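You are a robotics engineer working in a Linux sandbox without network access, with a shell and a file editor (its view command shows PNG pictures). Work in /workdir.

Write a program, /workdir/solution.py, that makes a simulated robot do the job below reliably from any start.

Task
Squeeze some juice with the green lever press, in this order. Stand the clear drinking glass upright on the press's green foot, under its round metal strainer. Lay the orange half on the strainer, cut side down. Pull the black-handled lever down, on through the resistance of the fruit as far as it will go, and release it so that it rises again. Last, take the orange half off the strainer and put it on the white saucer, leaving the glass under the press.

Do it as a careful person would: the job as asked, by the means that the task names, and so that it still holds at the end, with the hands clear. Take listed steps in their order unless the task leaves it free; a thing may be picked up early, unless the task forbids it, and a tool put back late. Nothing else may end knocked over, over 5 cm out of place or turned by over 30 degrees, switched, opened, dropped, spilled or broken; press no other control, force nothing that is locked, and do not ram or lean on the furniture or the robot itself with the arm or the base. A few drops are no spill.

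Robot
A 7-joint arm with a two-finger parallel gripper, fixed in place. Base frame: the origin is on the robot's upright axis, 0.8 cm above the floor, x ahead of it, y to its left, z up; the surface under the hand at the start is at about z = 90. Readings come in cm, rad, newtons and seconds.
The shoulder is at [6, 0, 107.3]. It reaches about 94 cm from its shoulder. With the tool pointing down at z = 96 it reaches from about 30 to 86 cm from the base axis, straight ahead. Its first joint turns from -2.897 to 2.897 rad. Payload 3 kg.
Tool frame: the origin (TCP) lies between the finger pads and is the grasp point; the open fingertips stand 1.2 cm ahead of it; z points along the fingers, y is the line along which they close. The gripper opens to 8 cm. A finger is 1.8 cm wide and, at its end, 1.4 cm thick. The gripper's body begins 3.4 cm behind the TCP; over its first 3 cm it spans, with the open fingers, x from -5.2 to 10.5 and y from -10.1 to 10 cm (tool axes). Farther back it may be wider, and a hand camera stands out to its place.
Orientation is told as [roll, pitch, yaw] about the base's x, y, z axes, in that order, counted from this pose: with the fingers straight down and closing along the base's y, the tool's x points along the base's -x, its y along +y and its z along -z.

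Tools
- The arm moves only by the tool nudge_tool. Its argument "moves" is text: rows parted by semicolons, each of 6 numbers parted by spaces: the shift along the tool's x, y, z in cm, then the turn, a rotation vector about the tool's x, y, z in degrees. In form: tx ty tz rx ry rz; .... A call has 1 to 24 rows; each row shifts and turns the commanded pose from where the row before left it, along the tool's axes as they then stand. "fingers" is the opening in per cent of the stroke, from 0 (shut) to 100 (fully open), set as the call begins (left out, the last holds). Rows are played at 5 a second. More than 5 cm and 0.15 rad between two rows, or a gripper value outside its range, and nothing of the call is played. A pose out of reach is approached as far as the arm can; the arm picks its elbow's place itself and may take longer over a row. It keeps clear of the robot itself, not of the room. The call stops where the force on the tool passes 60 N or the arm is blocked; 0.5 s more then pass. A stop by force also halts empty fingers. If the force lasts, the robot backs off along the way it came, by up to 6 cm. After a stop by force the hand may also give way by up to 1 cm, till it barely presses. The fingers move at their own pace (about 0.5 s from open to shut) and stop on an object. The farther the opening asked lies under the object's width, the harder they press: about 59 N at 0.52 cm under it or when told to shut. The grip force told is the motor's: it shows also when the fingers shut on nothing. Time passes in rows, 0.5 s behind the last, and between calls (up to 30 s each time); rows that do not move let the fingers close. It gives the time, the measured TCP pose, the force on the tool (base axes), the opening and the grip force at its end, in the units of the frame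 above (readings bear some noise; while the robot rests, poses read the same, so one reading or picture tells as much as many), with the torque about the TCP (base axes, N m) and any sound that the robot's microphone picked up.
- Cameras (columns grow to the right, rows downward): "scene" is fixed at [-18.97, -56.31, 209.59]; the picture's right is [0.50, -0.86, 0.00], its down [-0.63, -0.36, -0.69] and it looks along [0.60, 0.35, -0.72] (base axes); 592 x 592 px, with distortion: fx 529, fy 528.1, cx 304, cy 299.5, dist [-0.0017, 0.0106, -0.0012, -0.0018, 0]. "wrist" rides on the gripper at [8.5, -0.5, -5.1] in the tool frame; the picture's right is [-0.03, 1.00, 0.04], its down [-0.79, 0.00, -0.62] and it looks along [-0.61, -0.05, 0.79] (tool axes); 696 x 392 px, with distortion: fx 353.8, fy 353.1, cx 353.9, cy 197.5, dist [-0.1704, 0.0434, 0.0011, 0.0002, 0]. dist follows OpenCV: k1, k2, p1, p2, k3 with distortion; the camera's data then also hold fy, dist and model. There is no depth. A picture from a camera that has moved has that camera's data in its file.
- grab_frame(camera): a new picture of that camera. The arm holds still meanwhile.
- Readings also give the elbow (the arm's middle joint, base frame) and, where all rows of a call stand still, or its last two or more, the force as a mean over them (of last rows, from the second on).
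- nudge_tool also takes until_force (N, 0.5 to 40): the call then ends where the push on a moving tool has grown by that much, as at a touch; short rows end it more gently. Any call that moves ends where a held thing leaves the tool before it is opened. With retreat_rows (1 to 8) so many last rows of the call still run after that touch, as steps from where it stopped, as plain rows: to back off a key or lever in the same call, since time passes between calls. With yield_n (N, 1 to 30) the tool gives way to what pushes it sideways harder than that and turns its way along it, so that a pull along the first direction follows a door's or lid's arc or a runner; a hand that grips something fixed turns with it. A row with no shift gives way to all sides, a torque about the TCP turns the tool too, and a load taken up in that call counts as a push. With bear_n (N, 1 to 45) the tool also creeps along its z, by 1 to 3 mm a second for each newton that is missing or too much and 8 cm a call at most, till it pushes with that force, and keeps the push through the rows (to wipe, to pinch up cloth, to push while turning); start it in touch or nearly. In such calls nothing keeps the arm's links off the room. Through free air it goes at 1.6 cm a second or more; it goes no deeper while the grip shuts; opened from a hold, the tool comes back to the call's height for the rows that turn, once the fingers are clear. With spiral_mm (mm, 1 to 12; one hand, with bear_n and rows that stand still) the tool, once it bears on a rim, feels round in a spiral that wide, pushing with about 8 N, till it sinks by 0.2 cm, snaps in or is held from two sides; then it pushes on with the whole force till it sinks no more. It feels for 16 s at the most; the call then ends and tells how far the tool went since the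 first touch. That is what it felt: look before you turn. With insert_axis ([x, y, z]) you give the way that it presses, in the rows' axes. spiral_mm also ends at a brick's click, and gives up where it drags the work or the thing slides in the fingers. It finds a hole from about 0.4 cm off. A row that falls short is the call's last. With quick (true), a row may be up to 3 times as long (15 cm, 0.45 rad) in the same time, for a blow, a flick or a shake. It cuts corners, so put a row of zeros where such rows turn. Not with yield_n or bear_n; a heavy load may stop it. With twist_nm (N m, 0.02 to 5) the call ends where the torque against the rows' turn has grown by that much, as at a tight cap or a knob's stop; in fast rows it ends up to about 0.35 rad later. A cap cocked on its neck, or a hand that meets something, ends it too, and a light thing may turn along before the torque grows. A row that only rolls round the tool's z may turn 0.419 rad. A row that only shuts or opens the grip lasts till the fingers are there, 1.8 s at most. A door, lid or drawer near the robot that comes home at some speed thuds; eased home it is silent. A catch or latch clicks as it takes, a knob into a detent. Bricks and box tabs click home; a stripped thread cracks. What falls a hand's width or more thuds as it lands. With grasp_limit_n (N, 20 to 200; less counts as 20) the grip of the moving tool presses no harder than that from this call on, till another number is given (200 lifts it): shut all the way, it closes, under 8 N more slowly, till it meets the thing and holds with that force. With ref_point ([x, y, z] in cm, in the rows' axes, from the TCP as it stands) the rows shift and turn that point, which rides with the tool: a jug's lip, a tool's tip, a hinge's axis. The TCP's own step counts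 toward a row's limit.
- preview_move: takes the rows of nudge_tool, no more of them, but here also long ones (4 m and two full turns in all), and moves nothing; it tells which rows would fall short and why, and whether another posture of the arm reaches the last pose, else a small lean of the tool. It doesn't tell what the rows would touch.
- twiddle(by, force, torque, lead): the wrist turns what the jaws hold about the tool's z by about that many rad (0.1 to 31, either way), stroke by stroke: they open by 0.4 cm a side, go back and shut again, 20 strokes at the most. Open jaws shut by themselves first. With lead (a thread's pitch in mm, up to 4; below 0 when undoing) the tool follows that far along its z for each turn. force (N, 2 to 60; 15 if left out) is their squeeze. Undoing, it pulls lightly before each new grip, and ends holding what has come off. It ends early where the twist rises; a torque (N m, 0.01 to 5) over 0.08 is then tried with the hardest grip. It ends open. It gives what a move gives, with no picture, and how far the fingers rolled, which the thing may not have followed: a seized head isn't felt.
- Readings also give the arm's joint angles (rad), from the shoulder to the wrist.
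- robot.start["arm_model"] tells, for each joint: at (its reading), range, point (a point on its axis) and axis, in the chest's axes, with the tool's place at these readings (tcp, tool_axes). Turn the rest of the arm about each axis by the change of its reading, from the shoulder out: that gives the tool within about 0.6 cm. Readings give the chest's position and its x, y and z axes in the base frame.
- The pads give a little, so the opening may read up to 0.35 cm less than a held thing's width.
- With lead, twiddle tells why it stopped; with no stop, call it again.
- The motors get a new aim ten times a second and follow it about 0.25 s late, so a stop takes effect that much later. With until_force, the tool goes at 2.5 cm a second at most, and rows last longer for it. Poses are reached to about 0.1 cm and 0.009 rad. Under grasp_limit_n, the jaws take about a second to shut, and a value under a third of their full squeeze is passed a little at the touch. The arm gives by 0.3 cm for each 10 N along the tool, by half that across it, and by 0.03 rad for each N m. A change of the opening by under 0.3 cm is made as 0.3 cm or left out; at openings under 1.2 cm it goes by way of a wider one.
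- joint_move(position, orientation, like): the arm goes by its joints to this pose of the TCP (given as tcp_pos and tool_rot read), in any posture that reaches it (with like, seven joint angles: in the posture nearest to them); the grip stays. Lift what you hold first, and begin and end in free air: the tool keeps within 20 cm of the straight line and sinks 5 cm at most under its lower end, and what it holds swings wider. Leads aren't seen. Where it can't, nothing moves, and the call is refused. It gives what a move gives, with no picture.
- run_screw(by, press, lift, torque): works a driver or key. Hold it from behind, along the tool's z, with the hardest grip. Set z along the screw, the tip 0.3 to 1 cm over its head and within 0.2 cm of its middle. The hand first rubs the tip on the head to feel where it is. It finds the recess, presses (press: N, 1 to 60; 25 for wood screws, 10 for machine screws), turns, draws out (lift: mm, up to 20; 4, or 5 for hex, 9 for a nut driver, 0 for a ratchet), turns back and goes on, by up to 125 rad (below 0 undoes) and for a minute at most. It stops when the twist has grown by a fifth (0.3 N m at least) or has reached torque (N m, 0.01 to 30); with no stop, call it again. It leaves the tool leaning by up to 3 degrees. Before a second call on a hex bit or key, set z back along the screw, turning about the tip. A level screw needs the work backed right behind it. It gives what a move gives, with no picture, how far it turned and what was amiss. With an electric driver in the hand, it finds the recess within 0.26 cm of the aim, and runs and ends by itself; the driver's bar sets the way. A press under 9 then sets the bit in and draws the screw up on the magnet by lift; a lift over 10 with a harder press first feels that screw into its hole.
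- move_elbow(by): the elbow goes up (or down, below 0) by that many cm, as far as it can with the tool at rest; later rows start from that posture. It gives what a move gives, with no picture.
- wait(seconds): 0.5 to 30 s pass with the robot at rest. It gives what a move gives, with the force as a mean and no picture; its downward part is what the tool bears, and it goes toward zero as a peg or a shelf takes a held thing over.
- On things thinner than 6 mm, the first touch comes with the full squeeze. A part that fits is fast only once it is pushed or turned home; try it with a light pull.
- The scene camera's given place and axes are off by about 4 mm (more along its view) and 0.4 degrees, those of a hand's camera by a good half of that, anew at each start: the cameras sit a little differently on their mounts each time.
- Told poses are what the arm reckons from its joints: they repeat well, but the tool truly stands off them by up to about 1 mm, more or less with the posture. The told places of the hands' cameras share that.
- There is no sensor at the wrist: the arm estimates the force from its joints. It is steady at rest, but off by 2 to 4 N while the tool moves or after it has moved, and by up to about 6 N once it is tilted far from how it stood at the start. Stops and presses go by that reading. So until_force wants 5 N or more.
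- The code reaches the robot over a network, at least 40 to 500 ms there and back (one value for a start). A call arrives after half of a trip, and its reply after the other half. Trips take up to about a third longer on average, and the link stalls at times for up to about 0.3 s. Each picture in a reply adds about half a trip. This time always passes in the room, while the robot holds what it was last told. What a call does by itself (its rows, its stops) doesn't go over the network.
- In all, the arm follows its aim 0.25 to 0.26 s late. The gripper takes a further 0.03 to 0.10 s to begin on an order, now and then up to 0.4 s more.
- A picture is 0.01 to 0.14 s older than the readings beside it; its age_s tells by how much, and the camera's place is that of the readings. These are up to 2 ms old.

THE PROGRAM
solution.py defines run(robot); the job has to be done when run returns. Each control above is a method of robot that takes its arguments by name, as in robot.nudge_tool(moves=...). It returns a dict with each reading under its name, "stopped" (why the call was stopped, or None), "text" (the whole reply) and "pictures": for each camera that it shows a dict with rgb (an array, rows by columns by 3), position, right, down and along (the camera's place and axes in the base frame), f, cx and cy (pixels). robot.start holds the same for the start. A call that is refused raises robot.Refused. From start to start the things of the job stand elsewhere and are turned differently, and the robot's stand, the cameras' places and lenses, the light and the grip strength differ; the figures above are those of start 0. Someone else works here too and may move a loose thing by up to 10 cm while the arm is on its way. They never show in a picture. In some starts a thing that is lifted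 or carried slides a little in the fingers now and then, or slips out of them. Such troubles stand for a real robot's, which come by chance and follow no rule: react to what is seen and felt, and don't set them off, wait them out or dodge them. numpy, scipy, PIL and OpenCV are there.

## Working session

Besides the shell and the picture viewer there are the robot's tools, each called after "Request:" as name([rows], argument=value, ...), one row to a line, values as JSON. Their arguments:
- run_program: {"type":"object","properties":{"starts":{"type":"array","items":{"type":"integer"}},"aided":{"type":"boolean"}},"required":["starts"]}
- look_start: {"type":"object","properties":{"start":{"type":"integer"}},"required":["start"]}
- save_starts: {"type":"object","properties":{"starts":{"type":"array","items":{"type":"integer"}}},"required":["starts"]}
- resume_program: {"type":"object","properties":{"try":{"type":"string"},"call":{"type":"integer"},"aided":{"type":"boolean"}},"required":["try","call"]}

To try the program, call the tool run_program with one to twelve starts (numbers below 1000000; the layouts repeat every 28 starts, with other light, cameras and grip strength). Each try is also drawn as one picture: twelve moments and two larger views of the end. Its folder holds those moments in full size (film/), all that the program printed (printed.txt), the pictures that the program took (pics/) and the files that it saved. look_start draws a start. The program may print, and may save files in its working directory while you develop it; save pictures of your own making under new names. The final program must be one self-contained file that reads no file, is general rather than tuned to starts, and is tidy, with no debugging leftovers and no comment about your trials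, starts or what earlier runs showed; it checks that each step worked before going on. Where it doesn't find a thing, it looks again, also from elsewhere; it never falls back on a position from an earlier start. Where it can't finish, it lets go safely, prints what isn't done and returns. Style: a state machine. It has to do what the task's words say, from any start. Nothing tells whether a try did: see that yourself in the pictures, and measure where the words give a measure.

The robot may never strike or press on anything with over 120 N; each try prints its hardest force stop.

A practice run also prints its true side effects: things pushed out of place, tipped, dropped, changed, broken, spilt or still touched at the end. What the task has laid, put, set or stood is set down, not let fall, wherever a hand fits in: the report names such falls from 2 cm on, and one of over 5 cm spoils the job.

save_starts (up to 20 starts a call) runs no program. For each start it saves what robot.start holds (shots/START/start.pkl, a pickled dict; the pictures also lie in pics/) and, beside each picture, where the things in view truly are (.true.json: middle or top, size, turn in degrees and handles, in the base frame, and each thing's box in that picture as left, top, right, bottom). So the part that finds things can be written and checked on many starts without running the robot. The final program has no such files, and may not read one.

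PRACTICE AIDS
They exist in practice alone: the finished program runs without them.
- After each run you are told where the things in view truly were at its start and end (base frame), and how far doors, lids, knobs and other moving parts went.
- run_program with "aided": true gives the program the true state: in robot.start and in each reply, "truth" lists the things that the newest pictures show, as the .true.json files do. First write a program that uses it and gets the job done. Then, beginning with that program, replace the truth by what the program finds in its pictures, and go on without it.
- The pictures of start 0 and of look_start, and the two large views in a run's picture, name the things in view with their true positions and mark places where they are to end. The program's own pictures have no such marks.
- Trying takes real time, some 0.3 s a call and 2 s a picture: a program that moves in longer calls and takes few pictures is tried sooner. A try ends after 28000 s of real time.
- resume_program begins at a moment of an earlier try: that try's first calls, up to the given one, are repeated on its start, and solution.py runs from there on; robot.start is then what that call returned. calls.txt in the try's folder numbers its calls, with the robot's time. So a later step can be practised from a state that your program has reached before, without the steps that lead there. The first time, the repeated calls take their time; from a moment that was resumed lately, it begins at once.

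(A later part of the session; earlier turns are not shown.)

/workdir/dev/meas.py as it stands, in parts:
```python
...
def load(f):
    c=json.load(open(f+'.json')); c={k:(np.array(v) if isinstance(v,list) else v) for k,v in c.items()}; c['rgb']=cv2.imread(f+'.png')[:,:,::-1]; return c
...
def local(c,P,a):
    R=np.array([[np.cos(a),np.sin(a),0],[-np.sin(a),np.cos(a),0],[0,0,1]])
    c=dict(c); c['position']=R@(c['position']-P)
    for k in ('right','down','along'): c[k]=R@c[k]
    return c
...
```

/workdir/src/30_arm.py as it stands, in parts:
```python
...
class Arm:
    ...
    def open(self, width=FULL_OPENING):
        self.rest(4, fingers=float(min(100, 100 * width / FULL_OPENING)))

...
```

```bash
cd /workdir && ls . src dev runs && cat src/00_head.py src/10_kin.py src/20_space.py
```

```text
.:
dev
mont.py
pics
runs
shots
solution.py
src
start0
tab.py
tab2.py
v

dev:
base0.py
grid.py
k0.py
meas.py
plantest.py
proto.py

runs:
003_start10
004_start10
005_start9
006_start9
007_start9
008_start22
009_start0
009_start1
009_start10
009_start11
009_start12
009_start15
009_start18
009_start2
009_start3
009_start5
009_start6
009_start8

src:
00_head.py
10_kin.py
20_space.py
30_arm.py
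40_routes.py
"""Squeeze an orange half with the lever press: glass, orange, lever, saucer.

Lengths are in cm and angles in rad. Unless a name says otherwise, places are in the press
frame: its origin is on the counter under the strainer, x points from there to the press's
column, and z is up. That frame is found anew by the cameras on every run.
"""
from collections import Counter, namedtuple
from enum import Enum, auto
from itertools import product

import cv2
import numpy as np
from scipy.optimize import least_squares
from scipy.spatial.transform import Rotation

DEG = np.pi / 180
UP = np.array([0.0, 0.0, 1.0])

# The robot, in its base frame and in its links' frames.
SHOULDER = np.array([6.0, 0.0, 107.3])
UPPER_ARM = np.array([8.25, 0.0, 31.6])
FOREARM = np.array([-8.25, 0.0, 38.4])
WRIST_TO_TCP = np.array([-8.8, 0.0, 20.7])
TOOL_DOWN = np.diag([-1.0, 1.0, -1.0])
FULL_OPENING = 8.0
PALM_DEPTH = 3.4
COUNTER_LEVEL = 90.0

# The press.
FOOT_FRONT, FOOT_BACK, FOOT_SIDE, FOOT_TOP = -11.0, 15.0, 10.0, 1.4
STRAINER_TOP = 21.5
PIVOT = np.array([10.5, 0.0, 27.5])
LEVER_TRAVEL = 68 * DEG
HANDLE_START, HANDLE_END, HANDLE_RADIUS = 26.5, 37.5, 1.3

# The loose things.
ORANGE_RADIUS, ORANGE_HEIGHT = 3.5, 3.5
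SAUCER_RADIUS, SAUCER_HEIGHT = 7.5, 1.9

Pose = namedtuple("Pose", "point axes")
Thing = namedtuple("Thing", "base radius height")


class Setback(Exception):
    """A step did not work out; the message says what was seen or felt."""


# ---------------------------------------------------------------- kinematics

def turn_about(axis, angle):
    """Rotation matrices about the x (0), y (1) or z (2) axis."""
    angle = np.asarray(angle, float)
    i, j = (axis + 1) % 3, (axis + 2) % 3
    m = np.zeros(angle.shape + (3, 3))
    m[..., axis, axis] = 1
    m[..., i, i] = m[..., j, j] = np.cos(angle)
    m[..., j, i] = np.sin(angle)
    m[..., i, j] = -np.sin(angle)
    return m


def wrap(angle):
    return (angle + np.pi) % (2 * np.pi) - np.pi


def link_frames(q):
    """Origins (n, 7, 3) and axes (n, 7, 3, 3) of the links; the last is the tool."""
    q = np.atleast_2d(q)
    axes = [turn_about(2, q[:, 0])]
    for joint in range(1, 7):
        axes.append(axes[-1] @ turn_about(2 - joint % 2, q[:, joint]))
    shoulder = np.broadcast_to(SHOULDER, (len(q), 3))
    elbow = shoulder + axes[2] @ UPPER_ARM
    wrist = elbow + axes[3] @ FOREARM
    tcp = wrist + axes[5] @ WRIST_TO_TCP
    return np.stack([shoulder] * 3 + [elbow, wrist, wrist, tcp], 1), np.stack(axes, 1)


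def postures(point, axes, q7):
    """Joint angles (4, n, 7) that reach a base-frame pose for given last joints; NaN where none."""
    link6 = axes @ turn_about(2, -q7)
    v = np.einsum("nji,j->ni", link6, SHOULDER - point) + WRIST_TO_TCP
    a, b = np.linalg.norm(UPPER_ARM), np.linalg.norm(FOREARM)
    found = []
    with np.errstate(invalid="ignore", divide="ignore"):
        q4 = (np.arccos(((v * v).sum(1) - a * a - b * b) / (2 * a * b))
              + np.arcsin(UPPER_ARM[0] / a) - np.arcsin(FOREARM[0] / b))
        u = -(turn_about(1, -q4) @ UPPER_ARM + FOREARM)
        for side in (1, -1):
            across = side * np.sqrt(u[:, 0] ** 2 - v[:, 1] ** 2)
            q6 = np.arctan2(across, u[:, 2]) - np.arctan2(v[:, 0], v[:, 2])
            q5 = np.arctan2(0, u[:, 0]) - np.arctan2(v[:, 1], across)
            m = link6 @ turn_about(1, -q6) @ turn_about(2, -q5) @ turn_about(1, -q4)
            for lean in (1, -1):
                q1 = np.arctan2(lean * m[:, 1, 2], lean * m[:, 0, 2])
                q2 = lean * np.arccos(np.clip(m[:, 2, 2], -1, 1))
                q3 = np.arctan2(lean * m[:, 2, 1], -lean * m[:, 2, 0])
                found.append(np.stack([q1, q2, q3, q4, wrap(q5), wrap(q6), q7], 1))
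    return np.array(found)


def tool_pose(point, heading, tilt):
    """The tool with its fingers closing level, tilted from straight down towards a heading."""
    return Pose(np.asarray(point, float), turn_about(2, heading) @ turn_about(1, -tilt) @ TOOL_DOWN)


def ahead(heading):
    return np.array([np.cos(heading), np.sin(heading), 0.0])


def shifted(pose, shift):
    return Pose(pose.point + shift, pose.axes)


def compose(frame, pose):
    """A pose given in a frame, told in that frame's parent."""
    return Pose(frame.point + pose.point @ frame.axes.T, frame.axes @ pose.axes)


def relative(frame, pose):
    """A pose given in a frame's parent, told in that frame."""
    return Pose((pose.point - frame.point) @ frame.axes, frame.axes.T @ pose.axes)


def between(start, end, step, turn_step):
    """Evenly spaced poses after start up to end; both may hold a batch of poses."""
    shift = end.point - start.point
    turn = Rotation.from_matrix(np.swapaxes(start.axes, -1, -2) @ end.axes).as_rotvec()
    count = int(np.ceil(max(np.linalg.norm(shift, axis=-1).max() / step,
                            np.linalg.norm(turn, axis=-1).max() / turn_step, 1)))
    return [Pose(start.point + shift * part, start.axes @ Rotation.from_rotvec(turn * part).as_matrix())
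            for part in np.arange(1, count + 1) / count]


def follow(q, target):
    """Postures after the least joint motion to nearby base-frame poses, and their misses."""
    for _ in range(3):
        origins, axes = link_frames(q)
        turn = Rotation.from_matrix(target.axes @ np.swapaxes(axes[:, 6], 1, 2)).as_rotvec()
        error = np.hstack([target.point - origins[:, 6], 30 * turn])
        hinges = np.stack([axes[:, joint, :, 2 - joint % 2] for joint in range(7)], 1)
        rates = np.concatenate([np.cross(hinges, origins[:, 6:] - origins), 30 * hinges], 2)
        weights = np.linalg.solve(np.swapaxes(rates, 1, 2) @ rates + np.eye(6), error[..., None])
        q = q + (rates @ weights)[..., 0]
    return q, np.linalg.norm(error, axis=1)


# ---------------------------------------------------------------- free space and planning

def ball_row(link, start, end, count, radius):
    return [(link, *centre, radius) for centre in np.linspace(start, end, count)]


# Balls (link, x, y, z, radius) that cover the robot; those of the arm include a margin.
ARM_BALLS = np.array(
    ball_row(2, (0, 0, 12), (3, 0, 26), 3, 7.5) + ball_row(3, (0, -4.5, 0), (0, 4.5, 0), 2, 8.5)
    + ball_row(4, (0, 0, -32), (0, 0, -22), 3, 7.5))
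HAND_BALLS = np.array(
    ball_row(4, (0, 4, -18), (0, 4, -18), 1, 6.2) + ball_row(4, (0, 7.5, -13), (0, 8.5, -5), 3, 4.7)
    + ball_row(4, (0, 0, 0), (0, 7.5, 0), 3, 6.3) + ball_row(5, (-4.4, 0, -1), (-4.4, 0, -1), 1, 6.2)
    + ball_row(6, (0, 0, -17), (0, 0, -25), 3, 5.4) + ball_row(6, (0, 0, -11), (0, 0, -14), 2, 4.5)
    + ball_row(6, (-1.8, -7, -12), (1.8, -7, -12), 2, 2.6)
    + ball_row(6, (0, -7.4, -8.6), (0, 7.4, -8.6), 5, 3.1)
    + ball_row(6, (0, -8, -5.3), (0, 8, -5.3), 7, 2.4)
    + ball_row(6, (-4.2, -0.6, -4.5), (-4.2, 0.6, -4.5), 2, 1.2)
    + ball_row(6, (-4.2, -0.6, -6.5), (-4.2, 0.6, -6.5), 2, 1.2)
    + ball_row(6, (4.5, 0, -8), (7, 0, -7), 2, 1.0)
    + ball_row(6, (0, -5.4, -2.2), (0, 5.4, -2.2), 2, 1.4)
    + ball_row(6, (0, -4.7, 0.3), (0, 4.7, 0.3), 2, 1.0))

# Rods (start, end, radius) of the robot's own column and camera mast, in the base frame.
OWN_COLUMN = [((3, 0, 70), (3, 0, 80), 11.0), ((6, 0, 80), (6, 0, 107), 7.5)]
OWN_MAST = [((-16, 18, 70), (-16, 18, 150), 3.5), ((-12, 13, 155), (-12, 24, 155), 9.0)]

# Boxes (x range, y range, z range) of the press, and keep-out zones of the counter's fittings.
FIXED_BOXES = np.array([
    [(FOOT_FRONT, FOOT_BACK), (-FOOT_SIDE, FOOT_SIDE), (-9, FOOT_TOP)],
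    [(7.8, 13.5), (-2.7, 2.7), (0, 29.5)],  # column
    [(-31.5, 40), (-150, 150), (-90, 0)],  # counter
    [(-36, 40), (-150, 150), (-90, -5)],  # drawers
    [(28, 60), (-150, 150), (0, 150)],  # wall
    [(-45, 40), (-150, -92), (-90, 150)],  # cabinet
    [(-20, 21), (31.2, 57), (-9, 3)],  # nut mill: tray
    [(-5.2, 21), (33.2, 56), (0, 37)],  # body
    [(-4.5, 19), (34.5, 54), (0, 57)],  # hopper
    [(-15.5, 0), (38, 50), (11, 31)],  # nozzle
    [(-31, 30), (48, 150), (0, 12)],  # jars
    [(-18, 30), (60, 150), (0, 66)],  # tanks
    [(-31, 30), (85, 150), (0, 28)],  # bottles
    [(-10.5, 16), (-51.5, -26), (-9, 2.2)],  # carbonator: foot
    [(5.5, 16), (-51.5, -27.5), (0, 23)],  # body
    [(6.5, 16), (-51.5, -34.5), (0, 35)],  # gas bottle
    [(-27, -8), (-85, -55), (0, 22)],  # bottles
], float)
FIXED_RODS = [((11.2, -38, 24), (-2.2, -38, 47), 2.5), ((3, -38, 32), (5, -38, 34), 4.5)]
STRAINER_DISCS = [Thing(low * UP, radius, STRAINER_TOP - low) for low, radius in
                  ((15.7, 0.8), (17.8, 2.0), (18.5, 3.2), (19.2, 4.4), (20.0, 5.8))]


def lever_point(angle, radius):
    """The point of the lever's axis at a radius, with the lever pulled down by an angle."""
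    slope = LEVER_TRAVEL - angle
    return PIVOT + np.multiply.outer(radius, [-np.cos(slope), 0.0, np.sin(slope)])


RAISED_LEVER = [(PIVOT, lever_point(0, HANDLE_END - 0.5), 1.6),
                ((2.7, -1.6, 39.2), (2.7, 1.6, 39.2), 1.6), ((3.8, -3, 36.4), (3.8, 3, 36.4), 1.6),
                ((4.9, -1.6, 33.4), (4.9, 1.6, 33.4), 1.6)]


def rod_distance(points, start, end, radius):
    start = np.asarray(start, np.float32)
    span = np.asarray(end, np.float32) - start
    offset = points - start
    part = np.clip((offset * span).sum(-1) / (span * span).sum(-1), 0, 1)
    return np.linalg.norm(offset - part[..., None] * span, axis=-1) - radius


def outside_distance(*overhangs):
    """Signed distance to a solid, from how far a point overhangs it along square directions."""
    outer = np.sqrt(sum(np.maximum(overhang, 0) ** 2 for overhang in overhangs))
    return outer + np.minimum(np.maximum.reduce(overhangs), 0)


Route = namedtuple("Route", "poses cost detail", defaults=(0.0, None))


class Space:
    """What stands around the robot, and ways through it."""

    def __init__(self, limits, camera_mount):
        self.site = Pose(np.zeros(3), np.eye(3))
        self.limits = np.asarray(limits)
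        self.things = {}
        camera = (6, *(camera_mount.point - 1.25 * camera_mount.axes[:, 2]), 1.9)
        self.balls = np.vstack([ARM_BALLS, HAND_BALLS, camera])
        self.random = np.random.default_rng(0)

    def ball_gaps(self, q, touching=(), load=()):
        """The gap round each ball at each posture, with load (balls in the tool frame) in the hand."""
        balls = np.vstack([self.balls] + [(6, *ball) for ball in load])
        origins, axes = link_frames(q)
        centres = np.concatenate(
            [origins[:, link, None] + balls[balls[:, 0] == link, 1:4] @ np.swapaxes(axes[:, link], 1, 2)
             for link in range(2, 7)], 1).astype(np.float32)
        local = ((centres - self.site.point) @ self.site.axes).astype(np.float32)
        x, y, z = np.ascontiguousarray(np.moveaxis(local, -1, 0))
        gaps = [outside_distance(*(abs(v - float(low + high) / 2) - float(high - low) / 2
                                   for v, (low, high) in zip((x, y, z), box))) for box in FIXED_BOXES]
        discs = STRAINER_DISCS + [Thing(thing.base, thing.radius + 0.5, thing.height + 0.2)
                                  for name, thing in self.things.items() if name not in touching]
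        gaps += [outside_distance(np.hypot(x - base[0], y - base[1]) - radius,
                                  abs(z - base[2] - height / 2) - height / 2)
                 for base, radius, height in discs]
        gaps += [rod_distance(local, *rod)
                 for rod in FIXED_RODS + ([] if "lever" in touching else RAISED_LEVER)]
        gaps += [rod_distance(centres, *rod) for rod in OWN_MAST]
        room = np.minimum.reduce(gaps)

        shoulder, side, upper = origins[:, :1], axes[:, 1, None, :, 1], axes[:, 2, None, :, 2]
        own = OWN_COLUMN + [(shoulder - 6.5 * side, shoulder + 6.5 * side, 7.0),
                            (shoulder, shoulder + 18 * upper, 6.5)]
        hand = slice(len(ARM_BALLS) + 1, None)
        for rod in own:
            room[:, hand] = np.minimum(room[:, hand], rod_distance(centres[:, hand], *rod))
        return room - balls[:, 4]

    def clearance(self, q, touching=(), load=()):
        return self.ball_gaps(q, touching, load).min(1)

    def way_out(self, q, pose, doubt):
        """The straight shift that best frees the arm, if the room may stand off by doubt."""
        ways = np.array([way for way in product((-2, -1, 0, 1), (-2, -1, 0, 1, 2), (0, 1, 2)) if any(way)], float)
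        ways /= np.linalg.norm(ways, axis=1, keepdims=True)
        errors = doubt * np.vstack([np.zeros(3), np.eye(3), -np.eye(3)])
        q = np.tile(q, (len(ways) * len(errors), 1))
        crowding, trouble = [], 0
        for length in np.arange(0, 15.1, 1.5):
            points = (pose.point + length * ways[:, None] + errors).reshape(-1, 3)
            q, miss = follow(q, compose(self.site, Pose(points, pose.axes)))
            crowding.append(np.log(np.exp(-self.ball_gaps(q) / 1.5).sum(1)).reshape(len(ways), -1))
            trouble += ((miss > 0.5) | (self.slack(q) < 0.03)).reshape(len(ways), -1).mean(1)
        change = np.array(crowding[1:]) - crowding[0]
        return 15 * ways[(np.exp(change).mean((0, 2)) + trouble).argmin()]

    def slack(self, q):
        """How far each posture is from a joint's end, a stretched elbow or a folded wrist."""
        ends = np.minimum(q - self.limits[:, 0], self.limits[:, 1] - q).min(-1)
        return np.minimum.reduce([ends, q[..., 3] - 0.6, 2.4 - q[..., 5]])

    def strain(self, q, gap):
        """A cost that grows near obstacles and joint ends."""
        return 3 / (np.maximum(gap, 0) + 0.5) + 0.15 / (np.maximum(self.slack(q), 0) + 0.02)

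    def entries(self, pose, near, count):
        """Up to count well spread postures for a pose, those nearest to a posture first."""
        q = postures(*compose(self.site, pose), np.arange(*self.limits[6], 0.03)).reshape(-1, 7)
        q = q[np.isfinite(q).all(1)]
        q = q[(self.slack(q) > 0.1) & (abs(q[:, 2]) < 2.2) & (abs(q[:, 1]) < 1.55)]
        chosen = []
        while len(q) and len(chosen) < count:
            chosen.append(q[np.linalg.norm(q - near, axis=1).argmin()])
            q = q[np.linalg.norm(q - chosen[-1], axis=1) > 0.5]
        return chosen

    def choose(self, routes, q_now, touching=(), load=(), loaded=slice(0), entries=0):
        """The best route that the arm can follow, with the posture to begin it in.

        With entries, so many postures are tried for each route's first pose; without, routes
        begin where the arm is. The load is in the hand on the loaded legs.
        """
        starts = [(index, q) for index, route in enumerate(routes)
                  for q in (self.entries(route.poses[0], q_now, entries) if entries else [q_now])]
        if not starts:
            return None, None
        owner, first = (np.array(column) for column in zip(*starts))
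        points = np.array([[pose.point for pose in route.poses] for route in routes])
        axes = np.array([[pose.axes for pose in route.poses] for route in routes])
        cost = np.array([route.cost for route in routes])[owner] + 0.3 * np.linalg.norm(first - q_now, axis=1)
        q, worst = first.copy(), np.zeros(len(first))
        alive = np.flatnonzero(self.clearance(q) > 1.5) if entries else np.arange(len(q))
        legs = range(points.shape[1] - 1)
        for leg in legs:
            if not len(alive):
                break
            members = alive
            ends = [Pose(points[owner[members], k], axes[owner[members], k]) for k in (leg, leg + 1)]
            worst[:] = 0
            for pose in between(*ends, 2.5, 0.15):
                if not len(alive):
                    break
                rows = np.searchsorted(members, alive)
                moved, miss = follow(q[alive], compose(self.site, Pose(pose.point[rows], pose.axes[rows])))
                gap = self.clearance(moved, touching, load if leg in legs[loaded] else ())
                motion = np.linalg.norm(moved - q[alive], axis=1)
                cost[alive] += 0.3 * motion
                worst[alive] = np.maximum(worst[alive], self.strain(moved, gap))
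                q[alive] = moved
                alive = alive[(gap > 0) & (miss < 0.1) & (motion < 0.5) & (self.slack(moved) > 0.06)]
            cost += 2 * worst / len(legs)
        if not len(alive):
            return None, None
        best = alive[cost[alive].argmin()]
        return routes[owner[best]], first[best]

    def joint_path(self, start, goal, load=()):
        """Postures from start to goal with free straight joint moves between them, or None."""
        ends = np.array([start, goal])
        end_gaps = self.clearance(ends, load=load) - 0.2

        def free_part(a, b):
            line = np.linspace(a, b, int(np.linalg.norm(b - a) / 0.04) + 2)
            wanted = (end_gaps + 4 * np.linalg.norm(line[:, None] - ends, axis=2)).min(1)
            blocked = self.clearance(line, load=load) < np.minimum(wanted, 3.5)
            return line[max(blocked.argmax() - 3, 0)] if blocked.any() else b

        def grow(tree, target):
            branch = min(tree, key=lambda path: np.linalg.norm(path[-1] - target))
            tree.append(branch + [free_part(branch[-1], target)])
            return tree[-1][-1]

        trees = [[start]], [[goal]]
        joined = grow(trees[0], goal) is goal
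        for turn in range(400):
            if joined:
                break
            sample = ends[turn % 2] + self.random.normal(0, self.random.uniform(0.15, 0.9), 7)
            tip = grow(trees[turn % 2], np.clip(sample, self.limits[:, 0] + 0.15, self.limits[:, 1] - 0.15))
            joined = grow(trees[1 - turn % 2], tip) is tip
        if not joined:
            return None
        corners = trees[0][-1] + trees[1][-1][::-1]
        dense = [q for a, b in zip(corners, corners[1:]) for q in np.linspace(a, b, 5)[1:]]
        path = [start]
        while dense:
            reach = next((k for k in range(len(dense) - 1, 0, -1)
                          if free_part(path[-1], dense[k]) is dense[k]), 0)
            path.append(dense[reach])
            dense = dense[reach + 1:]
        return path
```

```bash
cd /workdir && cat src/30_arm.py src/40_routes.py dev/proto.py dev/meas.py dev/grid.py
```

```text
# ---------------------------------------------------------------- the arm

def reading_pose(reading):
    return Pose(np.array(reading["tcp_pos"], float),
                Rotation.from_euler("xyz", reading["tool_rot"]).as_matrix() @ TOOL_DOWN)


def picture_pose(picture):
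    axes = np.column_stack([picture["right"], picture["down"], picture["along"]])
    return Pose(np.array(picture["position"], float), Rotation.from_matrix(axes).as_matrix())


class Arm:
    """The robot's controls, in the press frame."""

    def __init__(self, robot, space):
        self.robot, self.space = robot, space
        self.reading = robot.start
        self.aim = reading_pose(robot.start)

    @property
    def q(self):
        return np.array(self.reading["joint angles"])

    @property
    def pose(self):
        return relative(self.space.site, reading_pose(self.reading))

    @property
    def force(self):
        return np.array(self.reading["ft_force"]) @ self.space.site.axes

    @property
    def opening(self):
        return self.reading["gripper_width"]

    def glide(self, poses, step=3.0, **options):
        """Move through poses in straight lines; return why the arm stopped early, or None."""
        rows, last = [], self.aim
        for pose in poses:
            for target in between(last, compose(self.space.site, pose), step, min(0.1, 0.05 * step)):
                move = relative(last, target)
                row = [*move.point, *Rotation.from_matrix(move.axes).as_rotvec(degrees=True)]
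                rows.append(" ".join(f"{value:.4f}" for value in row))
                last = target
        for first in range(0, len(rows), 24):
            self.reading = self.robot.nudge_tool(moves="; ".join(rows[first:first + 24]), **options)
            if self.reading["stopped"]:
                self.aim = reading_pose(self.reading)
                return self.reading["stopped"]
        self.aim = last
        return None

    def move(self, poses, step=3.0, **options):
        """Like glide, where a stop is a setback."""
        stopped = self.glide(poses, step, **options)
        if stopped:
            raise Setback(stopped)

    def rest(self, rows=3, **options):
        self.reading = self.robot.nudge_tool(moves="; ".join(["0 0 0 0 0 0"] * rows), **options)

    def grip(self, force):
        self.rest(7, fingers=0, grasp_limit_n=force)

    def open(self, width=FULL_OPENING):
        self.rest(4, fingers=float(min(100, 100 * width / FULL_OPENING)))

    def travel(self, goal, load=()):
        """Go to a posture by the joints, round whatever is in the way."""
        path = self.space.joint_path(self.q, goal, load)
        if path is None:
            raise Setback("no free way for the arm")
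        for start, end in zip(path, path[1:]):
            for q in np.linspace(start, end, int(abs(end - start).max() / 0.6) + 2)[1:]:
                origins, axes = link_frames(q)
                target = Pose(origins[0, 6], axes[0, 6])
                self.reading = self.robot.joint_move(
                    position=target.point.tolist(), like=q.tolist(),
                    orientation=Rotation.from_matrix(target.axes @ TOOL_DOWN).as_euler("xyz").tolist())
                self.aim = reading_pose(self.reading) if self.reading["stopped"] else target
                if self.reading["stopped"]:
                    raise Setback(self.reading["stopped"])


# ---------------------------------------------------------------- ways to take and put things

Grip = namedtuple("Grip", "tilt height setback")


def grip_pose(grip, base, heading, back=0.0, up=0.0, tilt=None):
    """The tool that grips a thing standing at base, or stands back and up from there."""
    point = base - (grip.setback + back) * ahead(heading) + (grip.height + up) * UP
    return tool_pose(point, heading, grip.tilt if tilt is None else tilt)


def heading_of(pose):
    return np.arctan2(-pose.axes[0, 1], pose.axes[1, 1])


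def load_balls(grip, thing):
    """Balls in the tool frame that cover a gripped thing."""
    tool = grip_pose(grip, np.zeros(3), 0.0)
    centres = [(thing.radius - 0.8) * ahead(angle) + height * UP
               for angle in np.arange(8) * 45 * DEG for height in np.arange(1.0, thing.height, 4.0)]
    return [(*((centre - tool.point) @ tool.axes), 1.0) for centre in centres]


def glass_grip(glass, tilt):
    """The deepest grip across the glass that leaves its rim clear of the palm."""
    setback = np.sin(tilt) * np.clip(glass.radius - 2.55, 0.7, 1.15)
    depth = (PALM_DEPTH - 0.3 - (glass.radius - setback) * np.sin(tilt)) / np.cos(tilt)
    return Grip(tilt, glass.height - np.clip(depth, 1.0, 2.5), setback)


def low_glass_grip(glass, camera_ball):
    """The flattest grip, to fit under the strainer, that keeps the hand camera off the ground."""
    x, _, z, radius = camera_ball
    for tilt in np.arange(64, 44, -1) * DEG:
        grip = glass_grip(glass, tilt)
        if grip.height - x * np.sin(tilt) - z * np.cos(tilt) - radius > 1.1:
            break
    return grip


def approach(grip, base, heading, offsets):
    return [grip_pose(grip, base, heading, back, up) for back, up in offsets]


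GLASS_FROM_ABOVE = ((4, 19), (3, 11), (3, 5.5), (3, 1), (0, 0))
GLASS_FROM_SIDE = ((8, 6), (4.5, 2), (2.5, 0.3), (0, 0))
ORANGE_FROM_ABOVE = ((6, 14), (2.5, 6.5), (1, 3.2), (0, 0))
ONTO_STRAINER = ((12, 7), (3.5, 5), (0.8, 2.6), (0, 0))


def lever_pose(angle, top_tilt, bottom_tilt):
    """The tool on the handle's end; it swivels there so as to push along its axis at the bottom."""
    part = np.clip(angle / (50 * DEG), 0, 1)
    return tool_pose(lever_point(angle, HANDLE_END - 2.3), 0.0, top_tilt + part * (bottom_tilt - top_tilt))


def detours(start, end, heights):
    """Pairs of poses to pass between two poses: straight, or swinging out towards the front."""
    first, last = heading_of(start), heading_of(end)
    for height, front in product(heights, (None, -12, -19, -26)):
        pair = []
        for pose, part in ((start, 0.2), (end, 0.8)):
            point = start.point + part * (end.point - start.point) if front is None else pose.point.copy()
            point[2] = max(point[2], pose.point[2]) + height
            if front is not None:
                point[0] = front
            turn = first + part * wrap(last - first) - heading_of(pose)
            pair.append(Pose(point, turn_about(2, turn) @ pose.axes))
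        yield pair, 0.15 * height


import pickle, time
class Spy:
    def __init__(s, robot):
        s.r=robot; s.start=robot.start; s.Refused=robot.Refused; s.T={}; s.log=[]; s.note(robot.start,'start')
    def note(s,r,name):
        s.T.update({a['name']:a for a in r.get('truth') or []})
        s.log.append((name,getattr(s,'tag',''),r))
        if r['stopped'] and 'as much as was asked' not in r['stopped']: print('   STOP',name,r.get('time_s'),r['stopped'])
        for k in r:
            if 'sound' in k or 'heard' in k: print('   SOUND',k,r[k])
    def __getattr__(s,n):
        if n=='tag': raise AttributeError
        def f(**kw):
            r=getattr(s.r,n)(**kw); s.note(r,n); return r
        return f

def run(robot):
    np.set_printoptions(suppress=True,precision=2,linewidth=200)
    robot=Spy(robot)
    import sys; sys.stdout=open('out.txt','w',buffering=1)
    try: proto(robot)
    except Setback as e: print('SETBACK',e)
    finally: pickle.dump(robot.log,open('log.pkl','wb'))

def proto(robot):
    st=robot.start
    sp=Space(st['arm_model']['range'],relative(reading_pose(st),picture_pose(st['pictures']['wrist'])))
    p=robot.T['press strainer']; sp.site=Pose(np.array(p['top'])-21.5*UP,turn_about(2,(p['yaw']+180)*DEG))
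    arm=Arm(robot,sp)
    loc=lambda p:(np.array(p)-sp.site.point)@sp.site.axes
    def see(tag,cam='wrist'):
        robot.tag=tag; robot.grab_frame(camera=cam); upd()
    def upd():
        g=robot.T['juice glass']
        sp.things['glass']=Thing(loc(g['centre'])-g['size'][2]/2*UP,sum(g['size'][:2])/4,g['size'][2])
        sp.things['orange']=Thing(loc(robot.T['orange half']['centre'])-1.4*UP,3.5,3.5)
        sp.things['saucer']=Thing(loc(robot.T['saucer']['centre'])*[1,1,0],7.5,1.9)
    def say(t,name=None):
        upd(); x=''
        if name: x=f'{name} {sp.things[name].base} rel {sp.things[name].base-arm.pose.point} tilt {robot.T["juice glass"]["tilt"] if name=="glass" else np.ptp(np.array(robot.T["orange half"]["corners"])[:,2]):.1f}'
        print('%.0f'%arm.reading['time_s'],t,arm.pose.point,'F',arm.force.round(1),'w',arm.opening,arm.reading['gripper_force'],x)
    def enter(routes,**kw):
        r,q=sp.choose(routes,arm.q,entries=8,**kw)
        if r is None: raise Setback('no route')
        arm.travel(q); return r
    upd()
    if sp.clearance(arm.q)[0]<6:
        w=sp.way_out(arm.q,arm.pose,1.2); print('out',w); arm.move([shifted(arm.pose,w)])
    for y in (5,-20):
        enter([Route([tool_pose([x,y,38],h*DEG,-15*DEG)]*2,abs(h)*.02+abs(x+22)*.1) for x in (-25,-22,-19) for h in (-20,0,20)]); see('survey')
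    see('survey','scene')
    def take(name,grip,offsets,headings,force):
        for attempt in range(4):
            b=sp.things[name].base.copy()
            r=enter([Route(approach(grip,b,h*DEG,offsets),0,h) for h in headings],touching=(name,))
            for pose in r.poses[:3]:
                arm.move([pose]); see('take '+name)
                if np.linalg.norm(sp.things[name].base-b)>0.5: print('MOVED',name,pose.point-b,sp.things[name].base-b); arm.move([r.poses[0]]); break
            else:
                arm.move(r.poses[3:],1.0); upd()
                if np.linalg.norm(sp.things[name].base-b)>0.5: print('MOVED LATE',name,sp.things[name].base-b); arm.move(r.poses[::-1]); continue
                arm.grip(force); say('gripped h%d'%r.detail,name); return r
    def carry(name,grip,lift,base,offsets,headings,heights=(0,6)):
        load=load_balls(grip,sp.things[name])
        up=shifted(arm.pose,lift)
        routes=[Route([arm.pose,up]+pair+approach(grip,base,h*DEG,offsets),c,h) for h in headings for pair,c in detours(up,grip_pose(grip,base,h*DEG,*offsets[0]),heights)]
        r,_=sp.choose(routes,arm.q,(name,)+(('saucer',) if base[2]==0.5 else ()),load,slice(1,-1))
        if r is None: raise Setback('no carry '+name)
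        for pose in r.poses[1:-1]:
            s=arm.glide([pose],2.5); say(' carry h%d'%r.detail,name)
            if s:
                robot.wait(seconds=1); see('lost','scene'); say('LOST',name); print(robot.T['juice glass' if name=='glass' else 'orange half']); raise Setback('lost')
        arm.rest(); arm.glide([r.poses[-1],shifted(r.poses[-1],-1*UP)],0.25,until_force=6); say('down',name)
        arm.open(8 if name=='glass' else 7); say('open',name)
        return r
    G=sp.things['glass']; g1=glass_grip(G,32*DEG); g2=low_glass_grip(G,sp.balls[-1,1:]); print(G,g1,g2)
    def slide(h):
        return approach(g2,FOOT_TOP*UP-6.6*ahead(h*DEG),h*DEG,GLASS_FROM_SIDE+((0,.6),(-6,.6),(-6,0)))
    hs=[h for h in range(-70,71,10) if sp.choose([Route(slide(h))],arm.q,('glass',),entries=8)[0]]; print(hs)
    take('glass',g1,GLASS_FROM_ABOVE,range(-120,121,10),35)
    h=sp.choose([Route(slide(h),0,h) for h in hs],arm.q,('glass',),entries=8)[0].detail
    spot=FOOT_TOP*UP-6.6*ahead(h*DEG)
    carry('glass',g1,4*UP,spot,((6,3),(1,1),(0,0)),[h])
    arm.move(approach(g1,spot,h*DEG,((4,1),(8,10)))); see('staged')
    r=enter([Route(slide(h))],touching=('glass',)); see('side')
    arm.move(r.poses[1:2]); see('side'); arm.move(r.poses[2:4],1.0); arm.grip(35); say('regrip','glass')
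    arm.move(r.poses[4:6],1.0); arm.rest(); say('in','glass'); arm.glide([shifted(r.poses[-1],-UP)],0.25,until_force=6); arm.open(); say('placed','glass')
    arm.move([r.poses[3],r.poses[1],r.poses[0]],2.); see('placed')
    og=Grip(23*DEG,2.05,0)
    take('orange',og,ORANGE_FROM_ABOVE,range(-90,91,10),30)
    r=carry('orange',og,28*UP,STRAINER_TOP*UP,ONTO_STRAINER,range(-40,41,10),(0,))
    for pose in r.poses[-3:-5:-1]: arm.move([pose]); see('loaded')
    def lever(a,b):
        top=lever_pose(0,a*DEG,b*DEG)
        return [shifted(top,-9*top.axes[:,2])]+[lever_pose(x*DEG,a*DEG,b*DEG) for x in range(0,71,5)]
    r=enter([Route(lever(a,b),0.01*a+0.03*abs(b),(a,b)) for a in (40,50,60,70,80) for b in (-10,0,10,20,30)],touching=('lever',)); see('handle')
    a,b=np.array(r.detail)*DEG; print('lever',r.detail)
    arm.move([r.poses[1]],2.); arm.grip(200); see('lever','scene')
    def lv(x):
        arm.rest(); d=arm.pose.point-PIVOT; m=68-np.degrees(np.arctan2(d[2],-d[0])); t=np.cross([0,-1,0],d)/np.linalg.norm(d)
        print(' cmd',x,'meas %.1f'%m,'true',robot.T['orange press lever']['now'],'Ft %.1f'%(arm.force@t),arm.force.round(1),arm.reading['torque'],arm.opening,robot.T['orange half']['top_z'])
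    for x in [0,10,20,30,40,45,50,54,57,60,62,64,66,68,69,70,70.5,71,71.5,72,72.5,73,73.5,74]:
        s=arm.glide([lever_pose(x*DEG,a,b)] if x>40 or x==0 else [lever_pose(y*DEG,a,b) for y in (x-7.5,x-5,x-2.5,x)],2.0 if x<51 else 0.5); lv(x)
        if s or np.linalg.norm(arm.force)>52: break
    see('pressed','scene')
    arm.glide([lever_pose(y*DEG,a,b) for y in np.arange(66,14,-2.5)]); lv(16)
    arm.open(); lv(16); robot.wait(seconds=2); lv(16)
    arm.move([shifted(arm.pose,-8*arm.pose.axes[:,2])]); see('released','scene'); say('released','orange')
    arm.open(); r=take('orange',og,ONTO_STRAINER,range(-40,41,10),30)
    arm.move(r.poses[-2:-4:-1],1.5)
    carry('orange',og,r.poses[0].point-arm.pose.point,sp.things['saucer'].base+0.5*UP,ORANGE_FROM_ABOVE,range(-90,91,10),(0,))
    arm.move([shifted(arm.pose,-14*arm.pose.axes[:,2])]); see('done'); see('done','scene'); say('done','orange')
import numpy as np, cv2, json
def load(f):
    c=json.load(open(f+'.json')); c={k:(np.array(v) if isinstance(v,list) else v) for k,v in c.items()}; c['rgb']=cv2.imread(f+'.png')[:,:,::-1]; return c
def proj(c,P):
    d=np.asarray(P,float)-c['position']; z=d@c['along']; x=d@c['right']/z; y=d@c['down']/z
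    k1,k2,p1,p2,k3=c['dist']; r=x*x+y*y; g=1+k1*r+k2*r*r+k3*r**3
    return np.stack([c['f']*(x*g+2*p1*x*y+p2*(r+2*x*x))+c['cx'],c['fy']*(y*g+p1*(r+2*y*y)+2*p2*x*y)+c['cy']],-1)
def rect(c,O,U,V,ur,vr,s,grid=1,lab=None):
    u=np.arange(ur[0],ur[1],1/s); v=np.arange(vr[1],vr[0],-1/s)
    P=np.array(O)+u[None,:,None]*np.array(U)+v[:,None,None]*np.array(V)
    m=proj(c,P).astype(np.float32)
    im=cv2.remap(np.ascontiguousarray(c['rgb'][:,:,::-1]),m[...,0],m[...,1],cv2.INTER_CUBIC)
    ov=im.copy()
    for a in np.arange(np.ceil(ur[0]/grid)*grid,ur[1],grid):
        x=int(round((a-ur[0])*s)); cv2.line(ov,(x,0),(x,len(v)),(255,255,0),1); cv2.putText(im,'%g'%a,(x+1,10),0,0.35,(0,255,255));cv2.putText(ov,'%g'%a,(x+1,10),0,0.35,(0,255,255))
    for a in np.arange(np.ceil(vr[0]/grid)*grid,vr[1],grid):
        y=int(round((vr[1]-a)*s)); cv2.line(ov,(0,y),(len(u),y),(255,255,0),1); cv2.putText(im,'%g'%a,(1,y-1),0,0.35,(0,255,255));cv2.putText(ov,'%g'%a,(1,y-1),0,0.35,(0,255,255))
    return cv2.addWeighted(im,0.7,ov,0.3,0)
def tile(ims,cols):
    h=max(i.shape[0] for i in ims);w=max(i.shape[1] for i in ims)
    rows=-(-len(ims)//cols); G=np.zeros((rows*h,cols*w,3),np.uint8)
    for k,i in enumerate(ims): G[k//cols*h:k//cols*h+i.shape[0],k%cols*w:k%cols*w+i.shape[1]]=i
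    return G
def truth(s):
    T={t['name']:t for t in json.load(open(f'/workdir/shots/{s}/pics/000_scene.true.json'))['things']}
    p=T['press strainer']; l=T['orange press lever']; P=np.array(p['top'])-[0,0,21.5]; a=np.radians(p['yaw']+180)
    return T,P,a
def local(c,P,a):
    R=np.array([[np.cos(a),np.sin(a),0],[-np.sin(a),np.cos(a),0],[0,0,1]])
    c=dict(c); c['position']=R@(c['position']-P)
    for k in ('right','down','along'): c[k]=R@c[k]
    return c
def shot(s,cam='scene'):
    T,P,a=truth(s); return local(load(f'/workdir/shots/{s}/pics/000_{cam}'),P,a)
import sys,cv2,numpy as np
out,cols,scale=sys.argv[1],int(sys.argv[2]),float(sys.argv[3])
ims=[]
for f in sys.argv[4:]:
    im=cv2.imread(f); im=cv2.resize(im,None,fx=scale,fy=scale,interpolation=cv2.INTER_AREA if scale<1 else cv2.INTER_CUBIC)
    cv2.putText(im,f.split('/')[-1][:-4],(4,14),0,0.45,(0,255,255),1); ims.append(im)
h=max(i.shape[0] for i in ims);w=max(i.shape[1] for i in ims)
rows=-(-len(ims)//cols); G=np.zeros((rows*h,cols*w,3),np.uint8)
for k,i in enumerate(ims): G[k//cols*h:k//cols*h+i.shape[0],k%cols*w:k%cols*w+i.shape[1]]=i
cv2.imwrite(out,G)
```

```bash
cd /workdir && cat > dev/logs.py <<'EOF'
import pickle, numpy as np, cv2, sys, os
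sys.path.insert(0,'/workdir/dev')
from meas import *
from scipy.spatial.transform import Rotation
np.set_printoptions(suppress=True,precision=2,linewidth=200)
def Rz(a): return np.array([[np.cos(a),-np.sin(a),0],[np.sin(a),np.cos(a),0],[0,0,1]])
class Log:
    def __init__(s,run):
        s.L=pickle.load(open(f'/workdir/runs/{run}/log.pkl','rb'))
        T={a['name']:a for a in s.L[0][2]['truth']}
        p=T['press strainer']; s.P=np.array(p['top'])-[0,0,21.5]; s.a=np.radians(p['yaw']+180); s.R=Rz(s.a)
        s.T=[]; cur={}
        for n,t,r in s.L:
            cur=dict(cur); cur.update({a['name']:a for a in r.get('truth') or []}); s.T.append(cur)
    def loc(s,p): return (np.array(p)-s.P)@s.R
    def pics(s):
        for i,(n,t,r) in enumerate(s.L):
            for cam,c in (r.get('pictures') or {}).items():
                c={k:(np.array(v) if isinstance(v,list) else v) for k,v in c.items()}
                yield i,t,cam,local(c,s.P,s.a)
EOF
cat > /tmp/a.py <<'EOF'
import sys; sys.path.insert(0,'/workdir/dev')
from logs import *
for run in ('009_start0','009_start15'):
    g=Log(run); print(run)
    for i,(n,t,r) in enumerate(g.L):
        if t in('staged','side') or (t=='take glass' and i>20):
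            G=g.T[i]['juice glass']
            print(i,n,t,r.get('time_s'),g.loc(r['tcp_pos']) if 'tcp_pos' in r else '',g.loc(G['centre']),G.get('tilt'),r.get('ft_force'),r.get('gripper_width'),'juice glass' in [a['name'] for a in r.get('truth') or []])
EOF
python3 /tmp/a.py; cat runs/009_start0/printed.txt | tail -20
```

```text
009_start0
21 nudge_tool take glass 27.1 [-2.8  -7.39 10.85] [-2.67 -7.12  7.6 ] 0 [-0.7, 0.4, -1.2] 6.38 True
22 nudge_tool take glass 28.4 [-2.82 -7.44 10.88] [-2.67 -7.12  7.6 ] 0 [-0.7, 0.3, -1.3] 6.38 True
23 nudge_tool take glass 30.7 [-2.41 -6.57  9.95] [-2.26 -6.27  6.7 ] 0 [-1.9, 0.9, 0.8] 6.38 True
24 nudge_tool take glass 32.4 [-2.41 -6.57  9.94] [-2.26 -6.27  6.6 ] 0 [-1.8, 0.9, 0.5] 7.96 True
25 nudge_tool take glass 34.4 [ -5.16 -14.07  19.91] [-2.26 -6.27  6.6 ] 0 [-0.1, 1.5, 0.5] 7.96 True
26 grab_frame staged None  [-2.26 -6.27  6.6 ] 0 None None True
27 joint_move staged 36.1 [ -5.54 -12.2   17.46] [ 1.25 -4.19  6.6 ] 0 [-0.4, 3.1, 1.2] 7.96 True
28 joint_move staged 37.5 [ -5.22 -14.3   16.14] [ 3.23 -2.98  6.6 ] 0 [-0.5, 3.4, 0.3] 7.96 True
29 grab_frame side None  [ 3.23 -2.98  6.6 ] 0 None None True
30 nudge_tool side 38.8 [ -4.09 -10.97  12.13] [ 3.23 -2.98  6.6 ] 0 [-0.7, 3.1, 0.1] 7.96 True
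31 grab_frame side None  [ 3.23 -2.98  6.6 ] 0 None None True
32 nudge_tool side 40.8 [-2.51 -6.75 10.11] [ 3.23 -2.98  6.6 ] 0 [-1.3, 4.3, -0.2] 7.96 True
33 nudge_tool side 45.5 [-2.51 -6.74 10.11] [ 3.23 -2.98  6.6 ] 0 [-1.5, 4.0, -0.3] 0.0 True
34 nudge_tool side 47.8 [-0.44 -1.16 10.76] [ 4.24 -2.07  6.6 ] 0 [-1.3, 3.4, -0.5] 0.0 True
35 nudge_tool side 49.0 [-0.46 -1.19 10.75] [ 4.24 -2.07  6.6 ] 0 [-1.3, 3.5, -0.5] 0.0 True
36 nudge_tool side 51.1 [-0.39 -1.17  9.17] [ 4.43 -1.95  6.6 ] 0 [-0.8, 3.2, -0.3] 0.0 True
37 nudge_tool side 52.2 [-2.4  -1.24  9.07] [ 4.93 -2.9   6.7 ] 2 [-2.0, 2.0, 0.8] 5.06 True
38 nudge_tool side 54.9 [ -6.81 -14.16  15.93] [ 4.78 -2.41  6.6 ] 0 [-2.1, 4.9, -0.8] 4.16 True
009_start15
21 nudge_tool take glass 24.3 [-12.07 -11.32  11.85] [-11.61 -10.8    9.  ] 1 [-0.4, -1.7, -1.7] 6.63 True
22 nudge_tool take glass 25.5 [ -6.54 -11.31  11.88] [ -6.16 -10.73   9.  ] 2 [-1.1, -1.6, -2.1] 6.63 True
23 nudge_tool take glass 26.6 [-4.11 -7.01  9.86] [-3.7 -6.5  7. ] 2 [-1.1, -1.2, -2.6] 6.63 True
24 nudge_tool take glass 27.8 [-4.1  -6.99  9.87] [-3.77 -6.43  7.  ] 2 [-1.3, -0.9, -2.7] 6.63 True
25 nudge_tool take glass 30.0 [-3.56 -6.15  8.95] [-3.18 -5.62  6.1 ] 2 [-0.5, -1.2, 0.5] 6.63 True
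26 nudge_tool take glass 31.4 [-3.56 -6.15  8.94] [-3.18 -5.62  6.  ] 0 [-0.4, -1.2, -0.5] 8.0 True
27 nudge_tool take glass 33.1 [ -7.59 -13.04  18.96] [-3.18 -5.62  6.  ] 0 [-1.0, -1.7, -1.8] 8.0 True
28 grab_frame staged None  [-3.18 -5.62  6.  ] 0 None None True
29 joint_move staged 34.7 [ -7.66 -13.22  15.18] [ 1.18 -4.97  6.  ] 0 [-1.2, -1.7, -0.1] 8.0 True
30 grab_frame side None  [ 2.16 -4.77  6.  ] 0 None None True
31 nudge_tool side 35.7 [ -5.9  -10.28  11.09] [ 4.34 -4.45  6.  ] 0 [-1.6, -0.6, -0.3] 8.0 True
32 grab_frame side None  [ 4.34 -4.45  6.  ] 0 None None True
33 nudge_tool side 37.5 [-3.69 -6.35  9.19] [ 4.34 -4.45  6.  ] 0 [-1.6, -2.0, -0.1] 8.0 True
34 nudge_tool side 41.9 [-3.69 -6.3   9.2 ] [ 4.34 -4.45  6.  ] 0 [-1.9, -1.8, 0.1] 0.0 True
35 nudge_tool side 44.0 [-0.67 -1.13  9.83] [ 4.47 -4.3   6.  ] 0 [-1.0, -1.9, -1.5] 0.0 True
36 nudge_tool side 45.2 [-0.68 -1.15  9.83] [ 4.47 -4.3   6.  ] 0 [-1.3, -2.0, -1.4] 0.0 True
37 nudge_tool side 46.3 [-0.65 -1.19  9.79] [ 4.55 -4.36  6.  ] 0 [-1.1, -2.7, -0.1] 0.0 True
38 nudge_tool side 48.0 [-0.67 -1.13  9.77] [ 8.2  -6.58  6.  ] 0 [-0.8, -2.6, -0.2] 8.0 True
39 nudge_tool side 50.4 [ -7.68 -13.23  15.12] [ 8.2  -6.58  6.  ] 0 [-1.1, -1.4, -1.0] 8.0 True
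```

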